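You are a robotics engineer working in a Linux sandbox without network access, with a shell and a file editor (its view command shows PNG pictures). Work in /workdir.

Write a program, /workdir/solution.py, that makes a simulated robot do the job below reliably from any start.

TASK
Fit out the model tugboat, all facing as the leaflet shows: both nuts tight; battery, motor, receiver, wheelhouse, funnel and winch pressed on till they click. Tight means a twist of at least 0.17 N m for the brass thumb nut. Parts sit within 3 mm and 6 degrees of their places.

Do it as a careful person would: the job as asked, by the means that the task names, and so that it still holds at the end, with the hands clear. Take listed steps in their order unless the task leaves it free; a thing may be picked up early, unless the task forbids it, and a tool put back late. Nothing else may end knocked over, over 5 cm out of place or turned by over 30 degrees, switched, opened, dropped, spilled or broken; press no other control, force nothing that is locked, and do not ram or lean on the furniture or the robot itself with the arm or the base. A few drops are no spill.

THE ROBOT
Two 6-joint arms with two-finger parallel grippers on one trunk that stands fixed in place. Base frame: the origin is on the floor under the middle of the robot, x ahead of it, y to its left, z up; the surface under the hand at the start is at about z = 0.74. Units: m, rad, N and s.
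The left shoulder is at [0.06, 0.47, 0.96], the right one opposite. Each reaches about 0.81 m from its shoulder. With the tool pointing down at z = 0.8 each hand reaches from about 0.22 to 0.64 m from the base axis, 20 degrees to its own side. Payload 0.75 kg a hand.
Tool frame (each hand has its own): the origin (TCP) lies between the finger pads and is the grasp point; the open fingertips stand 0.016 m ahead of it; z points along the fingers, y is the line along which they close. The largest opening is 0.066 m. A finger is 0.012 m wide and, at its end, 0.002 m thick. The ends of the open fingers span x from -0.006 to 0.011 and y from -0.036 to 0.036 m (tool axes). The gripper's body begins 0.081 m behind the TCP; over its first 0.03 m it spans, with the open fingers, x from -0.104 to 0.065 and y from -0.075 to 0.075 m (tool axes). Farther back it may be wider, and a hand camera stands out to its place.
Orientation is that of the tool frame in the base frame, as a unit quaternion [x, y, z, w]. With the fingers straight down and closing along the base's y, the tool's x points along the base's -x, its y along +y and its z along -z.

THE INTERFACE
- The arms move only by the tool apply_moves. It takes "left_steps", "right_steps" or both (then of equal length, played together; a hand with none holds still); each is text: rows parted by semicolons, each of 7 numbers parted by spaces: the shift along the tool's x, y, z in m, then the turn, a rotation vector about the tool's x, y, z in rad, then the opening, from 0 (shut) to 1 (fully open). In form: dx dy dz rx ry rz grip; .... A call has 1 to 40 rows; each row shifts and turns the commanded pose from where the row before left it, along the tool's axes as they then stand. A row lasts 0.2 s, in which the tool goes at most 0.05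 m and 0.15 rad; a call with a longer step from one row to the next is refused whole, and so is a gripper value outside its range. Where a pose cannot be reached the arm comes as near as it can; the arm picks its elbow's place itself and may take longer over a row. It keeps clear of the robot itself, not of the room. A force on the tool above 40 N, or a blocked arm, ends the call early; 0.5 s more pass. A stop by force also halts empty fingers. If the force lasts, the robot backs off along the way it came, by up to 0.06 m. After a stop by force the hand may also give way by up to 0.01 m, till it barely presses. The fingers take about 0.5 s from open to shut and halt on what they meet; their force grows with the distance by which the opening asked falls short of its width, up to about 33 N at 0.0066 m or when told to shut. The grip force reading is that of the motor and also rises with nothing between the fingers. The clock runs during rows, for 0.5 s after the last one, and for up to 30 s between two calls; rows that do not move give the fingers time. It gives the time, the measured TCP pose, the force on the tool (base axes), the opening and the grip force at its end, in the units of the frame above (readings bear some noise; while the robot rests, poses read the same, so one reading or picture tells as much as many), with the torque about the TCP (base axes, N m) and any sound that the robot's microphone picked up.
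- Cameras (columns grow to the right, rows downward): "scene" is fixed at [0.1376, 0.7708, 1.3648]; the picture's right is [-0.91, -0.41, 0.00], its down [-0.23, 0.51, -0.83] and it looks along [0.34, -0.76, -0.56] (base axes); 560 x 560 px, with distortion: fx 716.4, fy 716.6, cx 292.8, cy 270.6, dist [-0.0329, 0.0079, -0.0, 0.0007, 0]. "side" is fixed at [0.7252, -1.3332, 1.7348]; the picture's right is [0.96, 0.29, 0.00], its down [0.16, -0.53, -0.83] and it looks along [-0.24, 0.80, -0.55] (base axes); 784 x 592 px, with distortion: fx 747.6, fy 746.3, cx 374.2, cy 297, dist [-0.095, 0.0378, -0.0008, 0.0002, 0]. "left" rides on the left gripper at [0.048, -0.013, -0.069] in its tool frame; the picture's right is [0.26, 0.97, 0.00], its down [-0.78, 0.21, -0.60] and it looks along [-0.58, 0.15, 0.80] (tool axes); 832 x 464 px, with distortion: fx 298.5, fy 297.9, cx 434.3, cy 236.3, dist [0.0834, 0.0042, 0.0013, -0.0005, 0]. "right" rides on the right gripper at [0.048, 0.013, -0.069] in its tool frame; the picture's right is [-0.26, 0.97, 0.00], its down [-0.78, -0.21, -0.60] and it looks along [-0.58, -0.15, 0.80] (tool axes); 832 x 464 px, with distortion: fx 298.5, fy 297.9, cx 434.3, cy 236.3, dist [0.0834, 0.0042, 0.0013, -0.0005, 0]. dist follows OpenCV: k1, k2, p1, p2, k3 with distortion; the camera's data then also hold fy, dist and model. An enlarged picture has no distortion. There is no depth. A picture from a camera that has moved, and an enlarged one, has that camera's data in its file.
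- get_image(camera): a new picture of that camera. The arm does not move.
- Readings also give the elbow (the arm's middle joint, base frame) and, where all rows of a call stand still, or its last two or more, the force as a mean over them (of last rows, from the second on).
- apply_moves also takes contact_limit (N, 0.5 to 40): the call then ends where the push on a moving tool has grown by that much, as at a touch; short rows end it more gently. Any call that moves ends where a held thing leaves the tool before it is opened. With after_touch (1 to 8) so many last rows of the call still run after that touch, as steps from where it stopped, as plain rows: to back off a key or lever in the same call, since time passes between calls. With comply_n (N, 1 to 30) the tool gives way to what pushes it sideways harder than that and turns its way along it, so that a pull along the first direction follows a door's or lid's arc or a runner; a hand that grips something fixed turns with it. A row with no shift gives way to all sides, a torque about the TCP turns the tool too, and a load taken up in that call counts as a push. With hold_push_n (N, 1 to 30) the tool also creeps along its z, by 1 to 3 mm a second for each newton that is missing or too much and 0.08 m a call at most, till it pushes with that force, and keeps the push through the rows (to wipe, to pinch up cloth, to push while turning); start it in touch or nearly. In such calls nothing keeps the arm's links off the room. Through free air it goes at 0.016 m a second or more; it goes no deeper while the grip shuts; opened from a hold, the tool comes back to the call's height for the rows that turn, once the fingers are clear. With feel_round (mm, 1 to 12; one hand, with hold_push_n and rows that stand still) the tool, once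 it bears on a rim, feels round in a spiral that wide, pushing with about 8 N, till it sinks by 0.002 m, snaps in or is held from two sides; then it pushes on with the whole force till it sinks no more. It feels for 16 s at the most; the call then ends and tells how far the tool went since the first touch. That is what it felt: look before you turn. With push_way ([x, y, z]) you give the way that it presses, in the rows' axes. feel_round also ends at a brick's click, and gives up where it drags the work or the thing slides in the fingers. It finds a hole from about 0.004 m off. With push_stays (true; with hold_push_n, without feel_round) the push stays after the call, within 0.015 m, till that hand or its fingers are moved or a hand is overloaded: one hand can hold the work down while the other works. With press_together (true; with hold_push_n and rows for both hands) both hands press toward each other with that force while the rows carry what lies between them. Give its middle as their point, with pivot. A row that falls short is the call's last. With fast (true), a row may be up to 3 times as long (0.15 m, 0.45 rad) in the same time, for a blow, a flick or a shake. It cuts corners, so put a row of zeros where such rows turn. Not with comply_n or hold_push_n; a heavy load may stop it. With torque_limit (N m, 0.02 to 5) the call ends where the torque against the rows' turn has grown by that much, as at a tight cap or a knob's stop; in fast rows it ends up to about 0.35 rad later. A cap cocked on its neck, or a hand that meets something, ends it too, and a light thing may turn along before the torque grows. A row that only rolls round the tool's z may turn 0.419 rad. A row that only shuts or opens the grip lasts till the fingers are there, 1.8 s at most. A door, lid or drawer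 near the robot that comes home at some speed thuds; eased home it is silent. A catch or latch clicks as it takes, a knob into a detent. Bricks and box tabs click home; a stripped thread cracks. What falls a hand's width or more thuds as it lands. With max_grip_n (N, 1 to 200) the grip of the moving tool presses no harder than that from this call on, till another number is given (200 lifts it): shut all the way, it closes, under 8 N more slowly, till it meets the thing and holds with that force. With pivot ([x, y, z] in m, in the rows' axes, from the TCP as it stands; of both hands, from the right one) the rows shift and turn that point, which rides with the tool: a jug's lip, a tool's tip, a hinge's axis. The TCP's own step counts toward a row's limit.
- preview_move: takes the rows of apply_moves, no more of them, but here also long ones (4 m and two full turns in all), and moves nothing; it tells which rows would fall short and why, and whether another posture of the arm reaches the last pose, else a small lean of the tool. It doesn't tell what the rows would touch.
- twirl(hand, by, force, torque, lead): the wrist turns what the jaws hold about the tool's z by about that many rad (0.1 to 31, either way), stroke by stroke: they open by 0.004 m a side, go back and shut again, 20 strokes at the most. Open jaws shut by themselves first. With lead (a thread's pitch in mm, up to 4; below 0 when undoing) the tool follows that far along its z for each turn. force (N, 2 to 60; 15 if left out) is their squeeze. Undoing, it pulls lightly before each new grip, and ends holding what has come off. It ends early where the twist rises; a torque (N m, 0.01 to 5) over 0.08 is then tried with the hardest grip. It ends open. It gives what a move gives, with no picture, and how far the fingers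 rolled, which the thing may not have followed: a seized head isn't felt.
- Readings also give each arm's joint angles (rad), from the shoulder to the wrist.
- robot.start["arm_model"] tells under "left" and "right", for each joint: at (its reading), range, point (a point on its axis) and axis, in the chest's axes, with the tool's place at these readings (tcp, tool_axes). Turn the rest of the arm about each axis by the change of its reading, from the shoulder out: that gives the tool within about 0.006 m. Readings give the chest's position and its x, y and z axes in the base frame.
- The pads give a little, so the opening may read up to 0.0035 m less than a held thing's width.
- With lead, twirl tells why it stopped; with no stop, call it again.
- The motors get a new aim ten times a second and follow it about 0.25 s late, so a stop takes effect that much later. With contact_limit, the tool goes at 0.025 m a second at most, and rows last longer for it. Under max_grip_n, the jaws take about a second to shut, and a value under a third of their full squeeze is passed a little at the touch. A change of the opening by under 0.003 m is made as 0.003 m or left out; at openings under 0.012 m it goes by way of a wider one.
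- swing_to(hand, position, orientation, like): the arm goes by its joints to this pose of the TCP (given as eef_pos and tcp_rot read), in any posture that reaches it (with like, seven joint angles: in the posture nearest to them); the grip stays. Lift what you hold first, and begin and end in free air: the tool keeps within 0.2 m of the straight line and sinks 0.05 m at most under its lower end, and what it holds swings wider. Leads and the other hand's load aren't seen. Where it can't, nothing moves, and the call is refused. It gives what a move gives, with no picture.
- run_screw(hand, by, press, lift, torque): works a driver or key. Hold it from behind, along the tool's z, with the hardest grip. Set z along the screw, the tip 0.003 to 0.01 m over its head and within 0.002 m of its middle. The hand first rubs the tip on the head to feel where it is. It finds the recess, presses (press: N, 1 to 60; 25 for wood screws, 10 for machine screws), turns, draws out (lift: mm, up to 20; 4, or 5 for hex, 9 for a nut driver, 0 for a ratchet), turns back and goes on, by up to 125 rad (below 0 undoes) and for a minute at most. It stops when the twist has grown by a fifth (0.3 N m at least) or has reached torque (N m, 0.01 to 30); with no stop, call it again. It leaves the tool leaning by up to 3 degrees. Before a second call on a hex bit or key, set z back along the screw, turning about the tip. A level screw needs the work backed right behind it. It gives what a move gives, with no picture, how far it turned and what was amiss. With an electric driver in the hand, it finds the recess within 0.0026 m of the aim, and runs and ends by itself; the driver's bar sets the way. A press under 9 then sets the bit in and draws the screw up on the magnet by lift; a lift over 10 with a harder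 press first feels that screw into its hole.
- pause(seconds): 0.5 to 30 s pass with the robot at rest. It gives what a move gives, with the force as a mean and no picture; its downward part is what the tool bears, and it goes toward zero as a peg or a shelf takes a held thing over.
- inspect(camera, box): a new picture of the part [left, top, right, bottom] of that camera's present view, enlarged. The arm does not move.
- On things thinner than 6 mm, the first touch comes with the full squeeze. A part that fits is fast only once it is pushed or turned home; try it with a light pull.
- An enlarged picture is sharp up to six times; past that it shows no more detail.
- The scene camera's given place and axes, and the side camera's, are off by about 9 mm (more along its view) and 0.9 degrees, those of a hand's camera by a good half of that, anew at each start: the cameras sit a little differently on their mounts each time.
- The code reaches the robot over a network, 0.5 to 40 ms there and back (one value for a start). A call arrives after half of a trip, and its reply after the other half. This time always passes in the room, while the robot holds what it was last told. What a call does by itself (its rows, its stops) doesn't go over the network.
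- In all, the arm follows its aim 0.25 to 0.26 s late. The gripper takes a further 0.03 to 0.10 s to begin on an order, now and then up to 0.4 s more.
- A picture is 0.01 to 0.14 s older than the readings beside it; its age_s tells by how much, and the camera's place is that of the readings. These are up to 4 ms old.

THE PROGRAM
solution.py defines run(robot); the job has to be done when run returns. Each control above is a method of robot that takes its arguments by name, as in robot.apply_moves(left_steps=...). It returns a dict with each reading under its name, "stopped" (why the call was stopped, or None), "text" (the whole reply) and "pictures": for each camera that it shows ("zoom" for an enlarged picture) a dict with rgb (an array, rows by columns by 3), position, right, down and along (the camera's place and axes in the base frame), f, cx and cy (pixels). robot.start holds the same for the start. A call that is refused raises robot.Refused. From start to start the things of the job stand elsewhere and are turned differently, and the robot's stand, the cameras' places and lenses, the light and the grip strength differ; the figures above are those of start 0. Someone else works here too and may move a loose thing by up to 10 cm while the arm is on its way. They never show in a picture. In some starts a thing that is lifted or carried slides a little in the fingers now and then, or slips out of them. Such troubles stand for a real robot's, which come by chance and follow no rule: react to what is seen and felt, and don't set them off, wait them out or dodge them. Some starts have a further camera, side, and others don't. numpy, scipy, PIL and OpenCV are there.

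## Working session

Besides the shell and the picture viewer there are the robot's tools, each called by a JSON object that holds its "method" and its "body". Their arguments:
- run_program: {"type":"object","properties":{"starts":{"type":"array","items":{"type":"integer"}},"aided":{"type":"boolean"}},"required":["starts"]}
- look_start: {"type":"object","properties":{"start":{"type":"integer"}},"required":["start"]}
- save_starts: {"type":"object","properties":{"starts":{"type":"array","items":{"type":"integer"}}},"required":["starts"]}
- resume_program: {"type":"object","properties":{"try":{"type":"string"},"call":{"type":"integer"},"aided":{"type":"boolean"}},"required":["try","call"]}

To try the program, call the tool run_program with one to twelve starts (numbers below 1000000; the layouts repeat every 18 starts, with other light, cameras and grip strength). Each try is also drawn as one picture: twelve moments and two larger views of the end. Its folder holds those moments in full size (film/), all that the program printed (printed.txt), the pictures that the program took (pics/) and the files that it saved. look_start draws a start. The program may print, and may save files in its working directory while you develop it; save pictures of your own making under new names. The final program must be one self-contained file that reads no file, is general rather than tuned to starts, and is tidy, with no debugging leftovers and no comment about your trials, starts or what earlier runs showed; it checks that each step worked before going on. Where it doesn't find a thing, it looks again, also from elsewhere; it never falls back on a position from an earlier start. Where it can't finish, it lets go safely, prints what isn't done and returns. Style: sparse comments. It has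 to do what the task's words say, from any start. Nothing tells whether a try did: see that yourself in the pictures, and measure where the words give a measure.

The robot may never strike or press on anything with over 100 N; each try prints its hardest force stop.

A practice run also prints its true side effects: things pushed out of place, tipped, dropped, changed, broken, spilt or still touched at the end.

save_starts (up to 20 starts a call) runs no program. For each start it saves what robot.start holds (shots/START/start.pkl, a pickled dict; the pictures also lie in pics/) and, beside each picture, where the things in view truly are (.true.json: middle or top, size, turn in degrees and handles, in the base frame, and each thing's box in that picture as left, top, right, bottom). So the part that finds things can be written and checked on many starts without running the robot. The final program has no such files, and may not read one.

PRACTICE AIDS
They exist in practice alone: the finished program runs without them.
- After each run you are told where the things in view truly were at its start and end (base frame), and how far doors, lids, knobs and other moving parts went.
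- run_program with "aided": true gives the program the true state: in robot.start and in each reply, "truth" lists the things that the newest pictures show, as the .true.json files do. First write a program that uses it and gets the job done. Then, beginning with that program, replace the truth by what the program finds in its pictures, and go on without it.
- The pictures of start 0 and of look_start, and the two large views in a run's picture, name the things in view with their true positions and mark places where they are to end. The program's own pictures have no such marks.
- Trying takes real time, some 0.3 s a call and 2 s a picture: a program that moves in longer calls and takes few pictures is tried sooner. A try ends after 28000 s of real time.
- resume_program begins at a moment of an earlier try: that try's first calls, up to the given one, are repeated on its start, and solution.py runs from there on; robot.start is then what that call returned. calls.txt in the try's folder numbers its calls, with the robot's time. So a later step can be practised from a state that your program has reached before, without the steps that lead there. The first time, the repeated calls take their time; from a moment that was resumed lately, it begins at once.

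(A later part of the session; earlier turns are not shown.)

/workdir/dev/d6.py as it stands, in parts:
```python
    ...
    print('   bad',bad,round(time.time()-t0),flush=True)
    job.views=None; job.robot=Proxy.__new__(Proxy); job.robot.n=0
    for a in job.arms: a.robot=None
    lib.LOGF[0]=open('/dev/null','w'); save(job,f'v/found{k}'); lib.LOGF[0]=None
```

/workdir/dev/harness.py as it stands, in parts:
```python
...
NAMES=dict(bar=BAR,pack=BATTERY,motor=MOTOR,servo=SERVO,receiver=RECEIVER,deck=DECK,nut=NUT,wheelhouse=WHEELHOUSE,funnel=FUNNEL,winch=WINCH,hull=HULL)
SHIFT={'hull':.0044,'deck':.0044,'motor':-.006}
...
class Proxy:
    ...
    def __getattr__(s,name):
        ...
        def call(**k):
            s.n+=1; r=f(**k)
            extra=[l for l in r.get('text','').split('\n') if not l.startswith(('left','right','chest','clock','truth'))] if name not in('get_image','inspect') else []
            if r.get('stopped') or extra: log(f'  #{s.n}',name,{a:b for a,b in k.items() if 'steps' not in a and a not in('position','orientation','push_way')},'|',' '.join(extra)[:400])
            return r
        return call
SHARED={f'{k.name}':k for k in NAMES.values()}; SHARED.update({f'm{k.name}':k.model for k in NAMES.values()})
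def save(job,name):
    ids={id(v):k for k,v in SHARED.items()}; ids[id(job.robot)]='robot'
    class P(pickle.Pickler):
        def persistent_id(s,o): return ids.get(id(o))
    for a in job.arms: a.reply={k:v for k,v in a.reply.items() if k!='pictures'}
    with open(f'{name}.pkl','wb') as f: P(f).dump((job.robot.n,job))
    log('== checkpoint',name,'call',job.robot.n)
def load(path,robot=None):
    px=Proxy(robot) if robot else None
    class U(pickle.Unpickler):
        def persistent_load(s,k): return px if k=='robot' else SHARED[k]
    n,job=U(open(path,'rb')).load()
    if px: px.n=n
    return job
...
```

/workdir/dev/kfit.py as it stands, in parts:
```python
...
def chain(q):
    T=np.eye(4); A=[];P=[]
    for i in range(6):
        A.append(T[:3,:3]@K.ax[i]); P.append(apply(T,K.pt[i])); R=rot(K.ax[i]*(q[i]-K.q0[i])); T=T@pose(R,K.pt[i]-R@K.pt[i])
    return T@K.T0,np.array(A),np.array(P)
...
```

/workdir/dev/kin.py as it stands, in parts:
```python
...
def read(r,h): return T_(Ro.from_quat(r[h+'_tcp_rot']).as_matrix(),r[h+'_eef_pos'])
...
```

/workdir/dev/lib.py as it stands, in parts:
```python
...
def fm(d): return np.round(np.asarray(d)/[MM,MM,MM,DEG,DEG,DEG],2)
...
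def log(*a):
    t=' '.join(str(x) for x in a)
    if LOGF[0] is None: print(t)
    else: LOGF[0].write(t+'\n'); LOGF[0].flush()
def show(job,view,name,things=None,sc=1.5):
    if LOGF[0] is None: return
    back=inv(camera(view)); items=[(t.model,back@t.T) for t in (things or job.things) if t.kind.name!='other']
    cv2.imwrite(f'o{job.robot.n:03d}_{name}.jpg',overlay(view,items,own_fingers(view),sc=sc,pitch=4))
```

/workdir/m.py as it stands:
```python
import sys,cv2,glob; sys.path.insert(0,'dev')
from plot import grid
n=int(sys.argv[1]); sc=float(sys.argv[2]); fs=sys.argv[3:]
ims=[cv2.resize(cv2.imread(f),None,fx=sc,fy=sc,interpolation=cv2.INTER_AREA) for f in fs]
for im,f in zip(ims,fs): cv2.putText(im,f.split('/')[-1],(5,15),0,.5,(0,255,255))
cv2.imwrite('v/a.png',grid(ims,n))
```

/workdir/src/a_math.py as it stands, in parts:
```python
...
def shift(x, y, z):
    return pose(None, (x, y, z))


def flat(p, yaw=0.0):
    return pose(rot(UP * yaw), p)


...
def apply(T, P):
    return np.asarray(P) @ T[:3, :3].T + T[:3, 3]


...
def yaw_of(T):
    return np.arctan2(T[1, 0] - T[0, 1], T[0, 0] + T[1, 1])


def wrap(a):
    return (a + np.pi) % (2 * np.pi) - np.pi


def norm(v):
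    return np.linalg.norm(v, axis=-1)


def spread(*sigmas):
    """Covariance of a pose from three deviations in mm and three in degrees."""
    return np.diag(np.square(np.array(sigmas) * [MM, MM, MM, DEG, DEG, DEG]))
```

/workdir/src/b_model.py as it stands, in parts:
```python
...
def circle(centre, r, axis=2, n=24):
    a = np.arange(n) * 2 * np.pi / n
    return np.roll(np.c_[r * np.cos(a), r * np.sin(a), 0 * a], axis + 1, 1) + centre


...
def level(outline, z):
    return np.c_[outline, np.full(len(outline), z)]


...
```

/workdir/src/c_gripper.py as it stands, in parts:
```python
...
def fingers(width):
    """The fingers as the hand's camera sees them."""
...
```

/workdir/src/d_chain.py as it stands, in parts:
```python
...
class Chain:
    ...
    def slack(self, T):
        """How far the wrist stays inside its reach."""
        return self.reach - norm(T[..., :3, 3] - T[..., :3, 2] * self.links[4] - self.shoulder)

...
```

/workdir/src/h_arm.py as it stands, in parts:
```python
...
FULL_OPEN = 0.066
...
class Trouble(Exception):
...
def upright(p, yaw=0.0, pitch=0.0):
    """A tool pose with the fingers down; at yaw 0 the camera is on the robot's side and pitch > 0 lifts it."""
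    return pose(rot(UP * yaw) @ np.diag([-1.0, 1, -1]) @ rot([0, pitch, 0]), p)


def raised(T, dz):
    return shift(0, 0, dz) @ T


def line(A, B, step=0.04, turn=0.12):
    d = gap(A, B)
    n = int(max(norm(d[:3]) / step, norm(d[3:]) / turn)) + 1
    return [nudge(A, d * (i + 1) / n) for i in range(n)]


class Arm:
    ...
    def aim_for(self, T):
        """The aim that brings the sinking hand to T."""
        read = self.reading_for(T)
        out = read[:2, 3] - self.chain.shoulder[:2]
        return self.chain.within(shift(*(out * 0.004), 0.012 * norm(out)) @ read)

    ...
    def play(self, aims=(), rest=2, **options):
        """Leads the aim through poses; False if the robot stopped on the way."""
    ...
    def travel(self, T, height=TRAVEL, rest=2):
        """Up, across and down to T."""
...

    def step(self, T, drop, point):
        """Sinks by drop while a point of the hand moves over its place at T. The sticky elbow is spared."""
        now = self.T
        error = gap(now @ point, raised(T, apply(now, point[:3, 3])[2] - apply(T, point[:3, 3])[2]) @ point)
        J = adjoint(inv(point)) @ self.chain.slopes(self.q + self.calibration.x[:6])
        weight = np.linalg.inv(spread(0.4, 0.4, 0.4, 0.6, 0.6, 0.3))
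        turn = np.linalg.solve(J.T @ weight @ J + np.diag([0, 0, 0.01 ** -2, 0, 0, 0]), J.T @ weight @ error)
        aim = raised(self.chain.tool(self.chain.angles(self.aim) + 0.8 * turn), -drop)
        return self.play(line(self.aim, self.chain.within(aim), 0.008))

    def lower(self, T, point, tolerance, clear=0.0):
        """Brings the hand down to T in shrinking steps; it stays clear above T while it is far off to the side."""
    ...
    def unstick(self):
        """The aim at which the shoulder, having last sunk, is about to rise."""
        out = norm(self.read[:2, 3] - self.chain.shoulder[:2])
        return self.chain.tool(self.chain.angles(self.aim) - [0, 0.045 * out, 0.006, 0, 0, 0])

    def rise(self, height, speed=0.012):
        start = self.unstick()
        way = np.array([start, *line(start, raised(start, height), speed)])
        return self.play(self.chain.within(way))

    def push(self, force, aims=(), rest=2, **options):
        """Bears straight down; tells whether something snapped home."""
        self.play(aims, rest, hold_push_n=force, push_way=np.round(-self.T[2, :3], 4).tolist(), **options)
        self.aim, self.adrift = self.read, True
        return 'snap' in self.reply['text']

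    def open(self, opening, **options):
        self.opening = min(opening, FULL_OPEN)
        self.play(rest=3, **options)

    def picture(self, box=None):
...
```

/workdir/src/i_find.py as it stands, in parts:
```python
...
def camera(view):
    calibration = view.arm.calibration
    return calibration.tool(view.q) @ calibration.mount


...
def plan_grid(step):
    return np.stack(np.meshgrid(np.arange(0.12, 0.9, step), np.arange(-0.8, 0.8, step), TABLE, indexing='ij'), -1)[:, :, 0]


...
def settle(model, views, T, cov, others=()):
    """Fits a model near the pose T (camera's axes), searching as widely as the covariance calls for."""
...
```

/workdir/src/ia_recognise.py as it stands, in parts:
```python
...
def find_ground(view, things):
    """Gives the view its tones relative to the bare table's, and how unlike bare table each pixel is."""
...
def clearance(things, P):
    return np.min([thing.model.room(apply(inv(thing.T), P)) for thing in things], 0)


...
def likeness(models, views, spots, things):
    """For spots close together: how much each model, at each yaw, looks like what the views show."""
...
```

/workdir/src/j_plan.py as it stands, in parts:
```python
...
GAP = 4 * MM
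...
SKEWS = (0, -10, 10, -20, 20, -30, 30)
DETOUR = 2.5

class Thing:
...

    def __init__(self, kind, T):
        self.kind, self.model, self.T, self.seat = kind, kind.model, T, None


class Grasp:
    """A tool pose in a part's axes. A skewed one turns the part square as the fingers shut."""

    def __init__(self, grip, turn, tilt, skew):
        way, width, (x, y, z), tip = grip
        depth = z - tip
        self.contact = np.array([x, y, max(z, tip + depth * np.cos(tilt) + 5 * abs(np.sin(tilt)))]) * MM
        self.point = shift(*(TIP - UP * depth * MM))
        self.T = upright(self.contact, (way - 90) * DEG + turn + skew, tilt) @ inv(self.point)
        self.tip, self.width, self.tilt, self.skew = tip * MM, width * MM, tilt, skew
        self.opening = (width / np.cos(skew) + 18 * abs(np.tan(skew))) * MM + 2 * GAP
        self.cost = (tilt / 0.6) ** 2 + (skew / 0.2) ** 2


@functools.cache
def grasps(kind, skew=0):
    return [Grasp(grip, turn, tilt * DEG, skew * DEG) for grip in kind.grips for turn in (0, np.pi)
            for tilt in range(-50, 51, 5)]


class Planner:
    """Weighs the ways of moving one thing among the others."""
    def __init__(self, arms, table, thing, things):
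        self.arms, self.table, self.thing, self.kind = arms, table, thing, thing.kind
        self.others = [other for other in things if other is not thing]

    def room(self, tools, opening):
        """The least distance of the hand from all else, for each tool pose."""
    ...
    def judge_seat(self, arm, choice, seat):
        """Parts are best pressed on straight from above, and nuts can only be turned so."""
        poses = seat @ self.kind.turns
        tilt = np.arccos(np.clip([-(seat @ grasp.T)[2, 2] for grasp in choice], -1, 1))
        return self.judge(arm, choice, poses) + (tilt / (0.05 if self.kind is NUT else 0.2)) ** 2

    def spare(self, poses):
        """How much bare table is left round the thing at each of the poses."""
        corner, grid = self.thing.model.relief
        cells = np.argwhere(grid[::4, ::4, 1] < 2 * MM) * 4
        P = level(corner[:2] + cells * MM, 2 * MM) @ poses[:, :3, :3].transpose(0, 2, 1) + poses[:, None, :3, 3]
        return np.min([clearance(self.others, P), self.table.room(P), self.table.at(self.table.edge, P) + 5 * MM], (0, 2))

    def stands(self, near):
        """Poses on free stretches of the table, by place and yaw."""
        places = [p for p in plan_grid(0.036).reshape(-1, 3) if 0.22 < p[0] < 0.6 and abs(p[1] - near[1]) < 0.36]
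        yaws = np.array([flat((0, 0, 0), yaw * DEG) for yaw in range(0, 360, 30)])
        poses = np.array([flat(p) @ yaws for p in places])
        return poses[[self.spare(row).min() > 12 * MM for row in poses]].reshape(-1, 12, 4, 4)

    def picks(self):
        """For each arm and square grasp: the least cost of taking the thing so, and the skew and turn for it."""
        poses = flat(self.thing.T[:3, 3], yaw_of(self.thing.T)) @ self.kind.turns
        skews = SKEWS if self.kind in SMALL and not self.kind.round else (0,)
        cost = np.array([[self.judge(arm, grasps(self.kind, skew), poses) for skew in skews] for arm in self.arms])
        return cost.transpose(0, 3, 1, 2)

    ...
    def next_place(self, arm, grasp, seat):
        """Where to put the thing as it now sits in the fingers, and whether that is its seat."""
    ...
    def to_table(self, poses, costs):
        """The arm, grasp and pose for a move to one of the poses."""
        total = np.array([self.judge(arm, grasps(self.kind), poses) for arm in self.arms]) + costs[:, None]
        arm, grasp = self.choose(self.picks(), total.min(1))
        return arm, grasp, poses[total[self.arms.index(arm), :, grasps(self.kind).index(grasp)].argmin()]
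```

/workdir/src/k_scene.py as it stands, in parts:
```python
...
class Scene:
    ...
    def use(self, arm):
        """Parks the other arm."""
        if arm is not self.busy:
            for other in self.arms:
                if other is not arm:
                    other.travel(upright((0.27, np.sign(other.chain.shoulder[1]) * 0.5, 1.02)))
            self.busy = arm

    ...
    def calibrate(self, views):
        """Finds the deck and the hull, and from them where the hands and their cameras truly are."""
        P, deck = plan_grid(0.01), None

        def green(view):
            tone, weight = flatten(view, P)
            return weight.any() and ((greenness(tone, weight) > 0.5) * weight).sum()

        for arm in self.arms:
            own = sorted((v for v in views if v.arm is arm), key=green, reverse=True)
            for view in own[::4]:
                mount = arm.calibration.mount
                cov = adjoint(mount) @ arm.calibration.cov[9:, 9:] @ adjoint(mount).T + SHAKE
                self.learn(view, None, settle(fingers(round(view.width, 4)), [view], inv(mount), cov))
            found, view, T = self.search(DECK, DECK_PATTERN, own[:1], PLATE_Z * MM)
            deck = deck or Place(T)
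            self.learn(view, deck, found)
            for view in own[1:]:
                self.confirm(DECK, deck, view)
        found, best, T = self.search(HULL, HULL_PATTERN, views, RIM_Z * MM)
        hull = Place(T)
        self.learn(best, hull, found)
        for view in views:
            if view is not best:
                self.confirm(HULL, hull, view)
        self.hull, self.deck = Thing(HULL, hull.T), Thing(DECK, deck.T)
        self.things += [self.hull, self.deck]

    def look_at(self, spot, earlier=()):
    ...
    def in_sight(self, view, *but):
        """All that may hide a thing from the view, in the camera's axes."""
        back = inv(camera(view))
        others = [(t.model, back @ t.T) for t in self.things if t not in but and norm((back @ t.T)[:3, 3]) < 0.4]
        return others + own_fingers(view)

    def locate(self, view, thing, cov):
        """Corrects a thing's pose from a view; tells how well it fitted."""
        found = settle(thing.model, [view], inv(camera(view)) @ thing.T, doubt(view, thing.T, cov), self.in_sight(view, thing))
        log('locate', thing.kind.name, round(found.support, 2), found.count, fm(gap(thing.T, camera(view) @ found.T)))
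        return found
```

```bash
cd /workdir; cat > src/l_hands.py <<'E'


# ---------------------------------------------------------------- taking and placing

LYING = spread(2.5, 2.5, 0.5, 0.3, 0.3, 4)
NUDGED = spread(4, 4, 0.7, 0.2, 0.2, 1.5)
GRIPPED = spread(2, 2, 2, 3, 3, 3)
SEATED = spread(1.5, 1.5, 1.5, 2, 2, 2)


class Lost(Trouble):
    def __init__(self, thing):
        super().__init__(f'the {thing.kind.name} is not where it was')
        self.thing = thing


def laid(T):
    return flat((*T[:2, 3], TABLE), yaw_of(T))


class Hands(Scene):
    def move_boat(self, T):
        for thing in self.things:
            if thing.seat is not None:
                thing.T = T @ thing.seat

    def see_boat(self, view, cov=NUDGED):
        self.move_boat(laid(self.hull.T))
        base = self.hull if self.deck.seat is None else self.deck
        found = self.locate(view, base, cov)
        if found.support < 0.4:
            raise Lost(self.hull)
        self.move_boat(camera(view) @ found.T @ inv(base.seat))

    def see_lying(self, view, thing):
        if thing.seat is not None:
            return self.see_boat(view)
        thing.T = laid(thing.T)
        if thing.kind in SMALL:
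            others = [other for other in self.things if other is not thing]
            find_ground(view, self.things)
            spots = thing.T[:3, 3] + level(np.indices((19, 19)).reshape(2, -1).T - 9, 0) * 2 * MM
            score = likeness([thing.model], [view], spots, others)[:, 0]
            spot, yaw = np.unravel_index(score.argmax(), score.shape)
            log('likeness', thing.kind.name, round(score.max(), 2))
            turned = flat(spots[spot], yaw * 2 * np.pi / BEARINGS) @ thing.kind.turns
            turned = turned[np.argmin([abs(gap(thing.T, T)[5]) for T in turned])]
            if score.max() < 0.25:
                raise Lost(thing)
            thing.T = flat(spots[spot], yaw_of(thing.T if thing.kind.round else turned))
        found = self.locate(view, thing, LYING if thing.kind in SMALL else NUDGED)
        if found.support < 0.3:
            raise Lost(thing)
        thing.T = camera(view) @ found.T

    def see_held(self, view, cov=GRIPPED):
        """Measures how the held part sits in the fingers."""
        arm, thing = view.arm, view.arm.held
        mount = arm.calibration.mount
        found = settle(thing.model, [view], inv(mount) @ arm.grip, cov, self.in_sight(view, thing))
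        log('held', thing.kind.name, round(found.support, 2), found.count, fm(gap(arm.grip, mount @ found.T)), arm.width)
        arm.grip = mount @ found.T
        thing.T = arm.T @ arm.grip

    def approach(self, arm, thing, grasp):
        """Hovers over a thing; False if it turns out to lie otherwise than was planned for."""
        self.use(arm)
        planned = thing.T
        arm.opening = min(grasp.opening + 16 * MM, FULL_OPEN)
        arm.travel(raised(planned @ grasp.T, thing.kind.height - grasp.tip + 25 * MM))
        view = arm.picture()
        self.see_lying(view, thing)
        show(self, view, 'lying', [thing])
        off = gap(planned, thing.T)
        return norm(off[:2]) < 9 * MM and abs(off[5]) < 14 * DEG

    def take(self, arm, thing, grasp, planner):
        T = flat(thing.T[:3, 3], yaw_of(thing.T))
        goal, wide = T @ grasp.T, min(grasp.opening + 8 * MM, FULL_OPEN)
        arm.opening = wide if planner.room(goal[None], wide)[0] > 3 * MM else grasp.opening
        arm.lower(goal, grasp.point, 1.8 * MM, thing.kind.height - grasp.tip)
        arm.open(0)
        log('shut', arm.width, grasp.width, fm(gap(goal, arm.T)))
        if abs(arm.width + MM - grasp.width) > 3 * MM:
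            arm.open(grasp.opening)
            arm.rise(0.05)
            raise Trouble(f'the fingers missed the {thing.kind.name}')
        arm.grip = inv(arm.T) @ T @ flat(grasp.contact, grasp.skew) @ flat(-grasp.contact)
        arm.grip[1, 3] -= apply(arm.grip, grasp.contact)[1]
        arm.held, arm.grasp = thing, grasp

    def check_hold(self, arm):
        if arm.width < arm.grasp.width - 5 * MM:
            thing, arm.held = arm.held, None
            raise Lost(thing)
        arm.held.T = arm.T @ arm.grip

    def lift(self, arm):
        arm.rise(0.05)
        self.check_hold(arm)
        view = arm.picture()
        self.see_held(view)
        show(self, view, 'held', [arm.held])

    def carry(self, arm, T):
        arm.travel(T @ inv(arm.grip))
        self.check_hold(arm)

    def let_go(self, arm):
        arm.held.T, arm.held = arm.T @ arm.grip, None
        arm.open(arm.grasp.width + 2 * GAP)
        arm.rise(0.05)

    def set_down(self, arm, T):
        self.carry(arm, raised(T, 0.025))
        arm.lower(raised(T, 2 * MM) @ inv(arm.grip), arm.grip, 3 * MM)
        arm.push(2, rest=4)
        log('set', fm(gap(T, arm.T @ arm.grip)), arm.force)
        self.let_go(arm)

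    def drag(self, arm, way):
        """Slides the held boat over the table."""
        start = arm.T
        arm.play([arm.unstick()], rest=0)
        for share in np.minimum(np.arange(1, norm(way) / 0.025 + 3) * 0.025 / norm(way), 1):
            left = (shift(*way * share) @ start - arm.T)[:3, 3] * [1, 1, 0.5]
            log('   drag', np.round(left / MM, 1), arm.force)
            if norm(left) > 4 * MM and not arm.play(line(arm.aim, shift(*left) @ arm.aim, 0.006)):
                break
        self.move_boat(laid(arm.T @ arm.grip @ inv(arm.held.seat)))

    def hover(self, arm, seat):
        """Carries the held part to just over its seat, and measures both."""
        kind = arm.held.kind
        heights = [kind.depth + 14 * MM]
        if seat[2, 3] < RIM_Z * MM:
            heights.insert(0, (STUD_TOP + 10) * MM - seat[2, 3])
        for height in heights:
            if height is heights[0]:
                self.carry(arm, raised(self.hull.T @ seat, height))
            else:
                arm.descend(raised(self.hull.T @ seat, height) @ inv(arm.grip))
                self.check_hold(arm)
            view = arm.picture()
            self.see_held(view)
            if kind is not DECK:
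                self.see_boat(view)
            show(self, view, 'hover', [arm.held, self.hull if self.deck.seat is None else self.deck])

    def insert(self, arm, seat):
        """Sets the held part onto its seat, feeling for it if need be; tells whether it went home."""
        kind, goal = arm.held.kind, self.hull.T @ seat

        def height():
            log('at', fm(gap(goal, arm.T @ arm.grip)), arm.force)
            return gap(goal, arm.T @ arm.grip)[2]

        arm.lower(raised(goal, kind.depth + 2 * MM) @ inv(arm.grip), arm.grip, 1.0 * MM)
        height()
        snapped = arm.push(3, rest=5)
        if height() > kind.depth - 1.6 * MM:
            snapped |= arm.push(5, feel_round=4)
        if height() > kind.depth - 1.6 * MM:
            return False
        for force in (14, 22, 27, 30) if kind.clicks else (6,):
            if not snapped:
                snapped = arm.push(force, rest=6)
                height()
        return snapped or not kind.clicks

    def inspect_seat(self, arm, thing, seat):
        """How far the part lies from its seat, in mm and degrees."""
        view = arm.picture()
        if thing.kind is not DECK:
            self.see_boat(view)
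        thing.T = self.hull.T @ seat
        found = self.locate(view, thing, SEATED)
        thing.T = camera(view) @ found.T
        show(self, view, 'seated', [thing, self.hull])
        off = gap(self.hull.T @ seat, thing.T)
        return found.support > 0.25 and norm(off[:3]) < 3 * MM and norm(off[3:]) < 6 * DEG
E
cat > src/m_job.py <<'E'


# ---------------------------------------------------------------- the job

NEAR = 0.372
ALL_SEATS = np.array([raised(seat, kind.height / 2) for kind in KINDS for seat in kind.seats])


class Job(Hands):
    def planner(self, thing):
        things = [t for t in self.things if t is thing or thing.seat is None or t.seat is None]
        return Planner(self.arms, self.table, thing, things)

    def ease(self, T):
        """By how much the hardest seat of a hull at T is within reach from straight above."""
        tools = np.array([upright(p) for p in (T @ ALL_SEATS)[:, :3, 3]])
        return np.max([arm.chain.slack(raised(tools, 0.05)) for arm in self.arms], 0).min()

    def free_way(self, *ignored):
        """How the hull can be drawn toward the robot."""
        planner = self.planner(self.hull)
        planner.others = [other for other in planner.others if other not in ignored]
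        steps = np.arange(0, max(self.hull.T[0, 3] - NEAR, 0) + MM, 4 * MM)
        spare = planner.spare(np.array([shift(-d, 0, 0) @ laid(self.hull.T) for d in steps]))
        free = np.logical_and.accumulate(spare >= min(9 * MM, spare[0] - MM))
        return np.array([-steps[free].max(), 0, 0])

    def clear_deck(self):
        """Lays the loose deck along the table's edge."""
        planner, T = self.planner(self.deck), laid(self.deck.T)
        square = yaw_of(T) + wrap(2 * (yaw_of(self.hull.T) - yaw_of(T))) / 2
        poses = np.array([flat((x, T[1, 3] + y, TABLE), yaw) for x in np.arange(0.243, T[0, 3], 0.005)
                          for y in np.arange(-0.06, 0.061, 0.02) for yaw in (yaw_of(T), square)]).reshape(-1, 4, 4)
        poses = poses[planner.spare(poses) > 5 * MM] if len(poses) else poses
        front = np.array([apply(S, DECK.model.points)[:, 0].max() for S in (T, *poses)])
        if front.min() < front[0] - 0.01:
            arm, grasp, place = planner.to_table(poses, 150 * front[1:] + 10 * np.abs(poses[:, 1, 3] - T[1, 3]))
            if self.approach(arm, self.deck, grasp):
                self.take(arm, self.deck, grasp, planner)
                self.lift(arm)
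                self.set_down(arm, place)
                self.see_lying(arm.picture(), self.deck)

    def make_room(self):
        """Draws the hull into easy reach, as far as the other things let it."""
        way = self.free_way()
        if self.deck.seat is None and self.ease(shift(*way) @ self.hull.T) < 0.012 and self.free_way(self.deck)[0] < way[0] - 0.012:
            self.clear_deck()
            way = self.free_way()
        if norm(way) > (0.03 if self.ease(self.hull.T) > 0.012 else 0.01):
            log('room', np.round(way, 3), round(self.ease(self.hull.T), 3), round(self.ease(shift(*way) @ self.hull.T), 3))
            handle = self.hull if self.deck.seat is None else self.deck
            planner = self.planner(handle)
            arm, grasp, _ = planner.to_table((shift(*way) @ handle.T)[None], np.zeros(1))
            if self.approach(arm, handle, grasp):
                self.take(arm, handle, grasp, planner)
                self.drag(arm, way)
                self.let_go(arm)
                self.see_boat(arm.picture(), NUDGED * 4)

    def choose(self, kind, seat):
        """Of the loose parts of a kind, the one that lies most toward this seat's end or side."""
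        loose = [thing for thing in self.things if thing.kind is kind and thing.seat is None]
        toward = self.hull.T[:3, :3] @ (seat - np.mean(kind.seats, 0))[:3, 3]
        return max(loose, key=lambda thing: thing.T[:3, 3] @ toward)

    def advance(self, thing, seat):
        """Takes a part one move nearer to its seat."""
        planner = self.planner(thing)
        arm, grasp = planner.toward(laid(self.hull.T) @ seat)
        if thing.kind is DECK:
            self.use(arm)
            arm.opening = FULL_OPEN
            arm.travel(raised(self.hull.T @ seat @ grasp.T, 0.04))
            self.see_boat(arm.picture())
        if not self.approach(arm, thing, grasp):
            return
        home = laid(thing.T)
        self.take(arm, thing, grasp, planner)
        self.lift(arm)
        place, final = planner.next_place(arm, grasp, self.hull.T @ seat)
        if not final:
            return self.set_down(arm, home if place is None else place)
        seat = seat @ place
        for _ in range(3):
            self.hover(arm, seat)
            checkpoint(self, 'over', thing, seat, arm)
            if self.insert(arm, seat):
                break
            arm.rise(0.04)
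        self.let_go(arm)
        if self.inspect_seat(arm, thing, seat):
            thing.seat = seat
            self.move_boat(self.hull.T)

    def fit(self, kind, seat):
        for _ in range(6):
            self.make_room()
            thing = self.choose(kind, seat)
            self.advance(thing, seat)
            if thing.seat is not None:
                return
        raise Trouble(f'the {kind.name} is not fitted')
E
python3 - <<'E'
s=open('/workdir/src/h_arm.py').read()
s=s.replace('''    def step(self''','''    def descend(self, T):
        self.play(line(self.aim, self.aim_for(T), 0.015))

    def step(self''')
open('/workdir/src/h_arm.py','w').write(s)
s=open('/workdir/src/k_scene.py').read()
s=s.replace("        self.things += [self.hull, self.deck]\n","        self.hull.seat = np.eye(4)\n        self.things += [self.hull, self.deck]\n")
open('/workdir/src/k_scene.py','w').write(s)
s=open('/workdir/src/j_plan.py').read()
s=s.replace("self.table.at(self.table.edge, P) + 5 * MM]","self.table.at(self.table.edge, P) + self.kind.radius / 8]")
open('/workdir/src/j_plan.py','w').write(s)
s=open('/workdir/dev/lib.py').read()
s+='''CHECK=[lambda *a:None]
def checkpoint(*a): CHECK[0](*a)
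'''
open('/workdir/dev/lib.py','w').write(s)
s=open('/workdir/dev/harness.py').read()
s=s.replace('''            return r
        return call''','''            if name=='get_image' and 'truth' in r: s.truth=r['truth']
            return r
        return call''')
s=s.replace("    with open(f'{name}.pkl'","    job.views=None\n    with open(f'{name}.pkl'")
s+='''def _cp(job,name,thing,seat,arm):
    job.now=(thing,seat,arm); save(job,f'{name}_{job.robot.n}')
lib.CHECK[0]=_cp
def true_rel(job,kind):
    L=getattr(job.robot,'truth',[]); L=L['things'] if isinstance(L,dict) else L
    H=[t for t in L if t['name'].endswith('hull')]
    if not H: return
    H=flat((*H[0]['centre'][:2],.74),H[0]['yaw']*DEG)@shift(.0044,0,0)
    for t in L:
        n=t['name'].split()[-1]
        if NAMES.get(n) is kind and 'crown' not in t['name']:
            T=inv(H)@flat((*t['centre'][:2],t['foot_top_z'][0]),t['yaw']*DEG)@shift(SHIFT.get(n,0),0,0); s=min(kind.seats,key=lambda s:norm((s-T)[:3,3]))
            if norm((s-T)[:3,3])<.05: log('TRUE',kind.name,fm(gap(s,T))[[0,1,2,5]],'tilt',t['tilt'])
def steps(job,kinds):
    for kind in kinds:
        for seat in kind.seats:
            if any(t.kind is kind and t.seat is not None and norm((t.seat-seat)[:3,3])<.01 for t in job.things): continue
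            log('=====',kind.name,'call',job.robot.n,'t',round(time.time()-T0)); job.fit(kind,seat); true_rel(job,kind); save(job,f'done_{job.robot.n}')
T0=time.time()
'''
open('/workdir/dev/harness.py','w').write(s)
E
cat > dev/t8.py <<'E'
from harness import *
# offline walk through the plans
for k in map(int,sys.argv[1:]):
    job=load(f'v/found{k}.pkl'); job.__class__=Job; job.hull.seat=np.eye(4); out=[]; import lib; lib.log=lambda *a:out.append(a) if a[0] in('plan','room') else 0; t0=time.time()
    class A: pass
    def take(arm,thing,grasp,pl): arm.held=thing; arm.grasp=grasp; arm.grip=inv(grasp.T)@flat(grasp.contact,grasp.skew)@flat(-grasp.contact)
    def set_down(arm,T): arm.held.T=T; out.append(('>',np.round(T[:2,3],2)))
    job.approach=lambda *a:True; job.take=take; job.set_down=set_down; job.insert=job.inspect_seat=lambda *a:True
    job.lift=job.hover=job.let_go=job.see_boat=job.see_lying=job.use=lambda *a:0; job.drag=lambda arm,way:job.move_boat(shift(*way)@job.hull.T); lib.CHECK[0]=lambda *a:0
    for a in job.arms: a.picture=a.travel=lambda *a:0
    try:
        for kind in KINDS:
            for seat in kind.seats: job.fit(kind,seat)
    except Trouble as e: out.append(('FAIL',e))
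    print(k,round(time.time()-t0),' '.join('%s%s%d%s'%(o[1][:3],o[2][0].upper(),abs(o[6]),('/%d'%o[8] if o[8] else '')+('(%.0f)'%o[10] if o[10]>4 else '')) if o[0]=='plan' else 'ROOM%d,%d'%(o[1][0]*1e3,o[3]*1e3) if o[0]=='room' else '>' if o[0]=='>' else str(o) for o in out),flush=True)
E
(python3 dev/t8.py 0 1 2 3 4 5 6 7 8 > v/o1.txt 2>&1 &  python3 dev/t8.py 9 10 11 13 14 15 16 17 > v/o2.txt 2>&1; wait); cat v/o1.txt v/o2.txt | cut -c1-330
```

```text
Traceback (most recent call last):
  File "/workdir/dev/t8.py", line 13, in <module>
    for seat in kind.seats: job.fit(kind,seat)
                            ~~~~~~~^^^^^^^^^^^
  File "/workdir/src/m_job.py", line 98, in fit
    self.make_room()
    ~~~~~~~~~~~~~~^^
  File "/workdir/src/m_job.py", line 46, in make_room
    way = self.free_way()
  File "/workdir/src/m_job.py", line 21, in free_way
    planner = self.planner(self.hull)
  File "/workdir/src/m_job.py", line 11, in planner
    things = [t for t in self.things if t is thing or thing.seat is None or t.seat is None]
                                                                            ^^^^^^
AttributeError: 'Thing' object has no attribute 'seat'
Traceback (most recent call last):
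  File "/workdir/dev/t8.py", line 13, in <module>
    for seat in kind.seats: job.fit(kind,seat)
                            ~~~~~~~^^^^^^^^^^^
  File "/workdir/src/m_job.py", line 98, in fit
    self.make_room()
    ~~~~~~~~~~~~~~^^
  File "/workdir/src/m_job.py", line 46, in make_room
    way = self.free_way()
  File "/workdir/src/m_job.py", line 21, in free_way
    planner = self.planner(self.hull)
  File "/workdir/src/m_job.py", line 11, in planner
    things = [t for t in self.things if t is thing or thing.seat is None or t.seat is None]
                                                                            ^^^^^^
AttributeError: 'Thing' object has no attribute 'seat'
```

```bash
cd /workdir; python3 - <<'E'
s=open('/workdir/src/j_plan.py').read()
s=s.replace('''    def __init__(self, kind, T):
        self.kind, self.model, self.T, self.seat = kind, kind.model, T, None
''','''    seat = None

    def __init__(self, kind, T):
        self.kind, self.model, self.T = kind, kind.model, T
''')
s=s.replace("def __init__(self, grip, turn, tilt, skew):","def __init__(self, model, grip, turn, tilt, skew):").replace("Grasp(grip, turn, tilt * DEG, skew * DEG) for grip in kind.grips for turn in (0, np.pi)\n            for","Grasp(kind.model, grip, turn, tilt * DEG, skew * DEG) for grip in kind.grips\n            for turn in (0, np.pi) for")
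s=s.replace("        self.cost = (tilt / 0.6) ** 2 + (skew / 0.2) ** 2\n","        clear = model.room(apply(self.T, BODY_POINTS) - UP * 4 * MM).min() > 3 * MM\n        self.cost = (tilt / 0.6) ** 2 + (skew / 0.2) ** 2 if clear else np.inf\n")
s=s.replace('''        self.others = [other for other in things if other is not thing]
''','''        self.others = [other for other in things if other is not thing and (thing.seat is None or other.seat is None)]
''')
open('/workdir/src/j_plan.py','w').write(s)
s=open('/workdir/src/m_job.py').read()
s=s.replace('''        things = [t for t in self.things if t is thing or thing.seat is None or t.seat is None]
        return Planner(self.arms, self.table, thing, things)''','''        return Planner(self.arms, self.table, thing, self.things)''')
open('/workdir/src/m_job.py','w').write(s)
E
(python3 dev/t8.py 0 1 2 3 4 5 6 7 8 > v/o1.txt 2>&1 &  python3 dev/t8.py 9 10 11 13 14 15 16 17 > v/o2.txt 2>&1; wait); cat v/o1.txt v/o2.txt | cut -c1-330
```

```text
Traceback (most recent call last):
  File "/workdir/dev/t8.py", line 13, in <module>
    for seat in kind.seats: job.fit(kind,seat)
                            ~~~~~~~^^^^^^^^^^^
  File "/workdir/src/m_job.py", line 97, in fit
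    self.make_room()
    ~~~~~~~~~~~~~~^^
  File "/workdir/src/m_job.py", line 47, in make_room
    self.clear_deck()
    ~~~~~~~~~~~~~~~^^
  File "/workdir/src/m_job.py", line 36, in clear_deck
    arm, grasp, place = planner.to_table(poses, 150 * front[1:] + 10 * np.abs(poses[:, 1, 3] - T[1, 3]))
                        ~~~~~~~~~~~~~~~~^^^^^^^^^^^^^^^^^^^^^^^^^^^^^^^^^^^^^^^^^^^^^^^^^^^^^^^^^^^^^^^^
  File "/workdir/src/j_plan.py", line 144, in to_table
    return arm, grasp, poses[total[self.arms.index(arm), :, grasps(self.kind).index(grasp)].argmin()]
                                                            ~~~~~~~~~~~~~~~~~~~~~~~^^^^^^^
ValueError: <lib.Grasp object at 0x7fc83fe09450> is not in list
Traceback (most recent call last):
  File "/workdir/dev/t8.py", line 13, in <module>
    for seat in kind.seats: job.fit(kind,seat)
                            ~~~~~~~^^^^^^^^^^^
  File "/workdir/src/m_job.py", line 97, in fit
    self.make_room()
    ~~~~~~~~~~~~~~^^
  File "/workdir/src/m_job.py", line 47, in make_room
    self.clear_deck()
    ~~~~~~~~~~~~~~~^^
  File "/workdir/src/m_job.py", line 36, in clear_deck
    arm, grasp, place = planner.to_table(poses, 150 * front[1:] + 10 * np.abs(poses[:, 1, 3] - T[1, 3]))
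                        ~~~~~~~~~~~~~~~~^^^^^^^^^^^^^^^^^^^^^^^^^^^^^^^^^^^^^^^^^^^^^^^^^^^^^^^^^^^^^^^^
  File "/workdir/src/j_plan.py", line 144, in to_table
    return arm, grasp, poses[total[self.arms.index(arm), :, grasps(self.kind).index(grasp)].argmin()]
                                                            ~~~~~~~~~~~~~~~~~~~~~~~^^^^^^^
ValueError: <lib.Grasp object at 0x7fc34ad0d450> is not in list
```

```bash
cd /workdir; sed -i 's/def grasps(kind, skew=0):/def grasps(kind, skew):/; s/grasps(self.kind)/grasps(self.kind, 0)/g' src/j_plan.py
(python3 dev/t8.py 0 1 2 3 4 5 6 7 8 > v/o1.txt 2>&1 &  python3 dev/t8.py 9 10 11 13 14 15 16 17 > v/o2.txt 2>&1; wait); cat v/o1.txt v/o2.txt | cut -c1-330 | tail -20
```

```text
Still running in the background as job /tmp/bash_jobs.1000/80b25c6efb77 (pid 8340).
```

```bash
cd /workdir; cat v/o1.txt v/o2.txt | cut -c1-330 | tail -20
```

```text
0 55 decL0 > ROOM-80,17 hulL5 balR25 > balR30 > balL30 > balL5 balL25 > balL5 batL0 motL15 > motL5 serR5 recL0 decL0 thuR0 > thuL0 thuR0 wheL0 funR10 winR5
1 70 ROOM-56,14 hulL0 balR20 > balL35/20(6) > balL25 > balL5 balL5 batL0 motL0 serR35 > serR5 recL35 > recL0 decL0 thuR15 > thuL0 thuR0 wheL0 funR0 > funL0 winR10
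2 29 decL0 > ROOM-88,12 hulL0 balL25 > balR15 > balL5 balL5 batL5 motL0 serR5 > serL5 recL25 > recL0 decL0 ROOM-56,47 decL0 ('FAIL', Trouble('no grasp on the thumb nut leads on'))
3 175 decL0 > ROOM-92,36 hulL0 balR35 > balR5 > balL5 balL10 batL0 motL0 serL40/-10 > serL5 recL40/10 > recL0 decL0 thuR0 > thuL0 thuR5 > thuL0 wheL5 funR10 > funL0 winR10 > winL0
4 83 decL0 > ROOM-52,-6 hulL0 balL25 > decL0 > ROOM-12,1 hulL0 balL5 balR10 > balL15 batL15 > batL0 motL10 serL35/30(12) > serL5 recL10 decL0 ROOM-40,24 decL0 ('FAIL', Trouble('no grasp on the thumb nut leads on'))
5 102 decL0 > ROOM-88,13 hulL0 balR30 > balL40/20(6) > balL15 > balL5 balL5 batL35 > batL0 motL0 serR0 recL10 decL0 thuR0 > thuL0 thuR0 wheL0 funR10 > funL0 winR10
9 100 decR0 > ROOM-88,18 hulR0 balR5 balR5 batL5 motL0 > motR25 > motR0 serR0 recL5 decR0 thuR10 > thuL0 thuR0 wheL45/-20(6) > wheR5 funR0 winR25 > winR0
10 123 decL0 > ROOM-72,22 hulL0 balL30 > balL5 balR5 > balL5 batL0 motL0 serL5 recL5 decL0 thuR30 > thuL0 thuR0 > thuL0 wheL0 funR30 > funL0 winR15 > winL0
11 54 decL0 > ROOM-68,21 hulL5 balR15 > balR25 balL25 > balL5 batL35 > batL0 motL5 serR0 recL0 decL0 thuR0 > thuL0 thuR0 wheL0 funR10 winL10
13 147 decL0 > ROOM-52,20 hulL0 balL10/-10 balR0 > balL10 batL20/-20(6) > batL0 motL0 serR0 > serL5 recL20 > recL0 decL0 thuL35 > thuL0 thuR0 wheL0 funR10 > funL0 winR15 > winL0
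14 31 decL10 > ROOM-92,-16 hulL15 balR35 > balR30/-10 ('FAIL', Trouble('no grasp on the ballast bar leads on'))
15 94 decL5 > ROOM-88,14 hulL0 balR40/-10 > balR25 > balL25 > balL30 > balL5 balL5 batL0 motL0 serL10 recL0 decL0 thuR0 > thuL0 thuR0 wheL10 funR5 > funL0 winR10
```

```bash
kill -- -$(cat /tmp/bash_jobs.1000/80b25c6efb77/pid); cd /workdir; cat >> dev/t8.py <<'E'
    if out[-1][0]=='FAIL' or os.environ.get('DRAW'):
        t=job.choose(kind,seat) if out[-1][0]=='FAIL' else job.deck; pl=job.planner(t); S=job.hull.T@seat; st=pl.stands(S[:3,3])
        print('  at',np.round(t.T[:2,3],3),'seat',np.round(S[:2,3],3),'pick',pl.picks().min((1,2,3)),'put',[pl.judge_seat(a,grasps(kind,0),S).min() for a in job.arms],len(st))
        P=plan_grid(CELL); im=np.zeros((*P.shape[:2],3),np.uint8)+200; im[job.table.edge<0]=0; im[job.table.other<0]=(0,0,255); im[clearance(job.things,P+UP*.002)<0]=(0,120,0)
        for p in st[:,0,:2,3]: q=(p-job.table.corner)/CELL; cv2.circle(im,(int(q[1]),int(q[0])),2,(255,0,0),-1)
        cv2.imwrite(f'v/m{k}.png',im[::-1,::-1])
E
sed -i 's/^DETOUR = 2.5/DETOUR = 4.0/' src/j_plan.py; (python3 dev/t8.py 2 14 > v/o1.txt 2>&1 &  python3 dev/t8.py 4 > v/o2.txt 2>&1; wait); cat v/o1.txt v/o2.txt | cut -c1-330 | tail -20; python3 m.py 2 1 v/m2.png v/m4.png v/m14.png
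```

```text
2 56 decL0 > ROOM-88,12 hulL0 balL20 balR15 > balL5 batL5 motL0 serR5 > serL5 recL20 decL0 ROOM-56,47 decL0 ('FAIL', Trouble('no grasp on the thumb nut leads on'))
  at [ 0.666 -0.059] seat [0.369 0.292] pick [inf inf] put [np.float64(0.13083490752765467), np.float64(inf)] 65
14 34 decL10 > ROOM-92,-16 hulL15 balR35 > balR30/-10 ('FAIL', Trouble('no grasp on the ballast bar leads on'))
  at [ 0.408 -0.296] seat [0.394 0.038] pick [       inf 0.00009138] put [np.float64(1.2303489544711155), np.float64(inf)] 41
4 46 decL0 > ROOM-52,-6 hulL0 balL20 decL0 > ROOM-12,1 hulL0 balR10 > balL15 batL5/10 motL10 serL35/30(12) > serL5 recL10 decL0 ROOM-40,24 decL0 ('FAIL', Trouble('no grasp on the thumb nut leads on'))
  at [ 0.585 -0.128] seat [0.372 0.262] pick [inf inf] put [np.float64(0.13088106009320635), np.float64(inf)] 84
```

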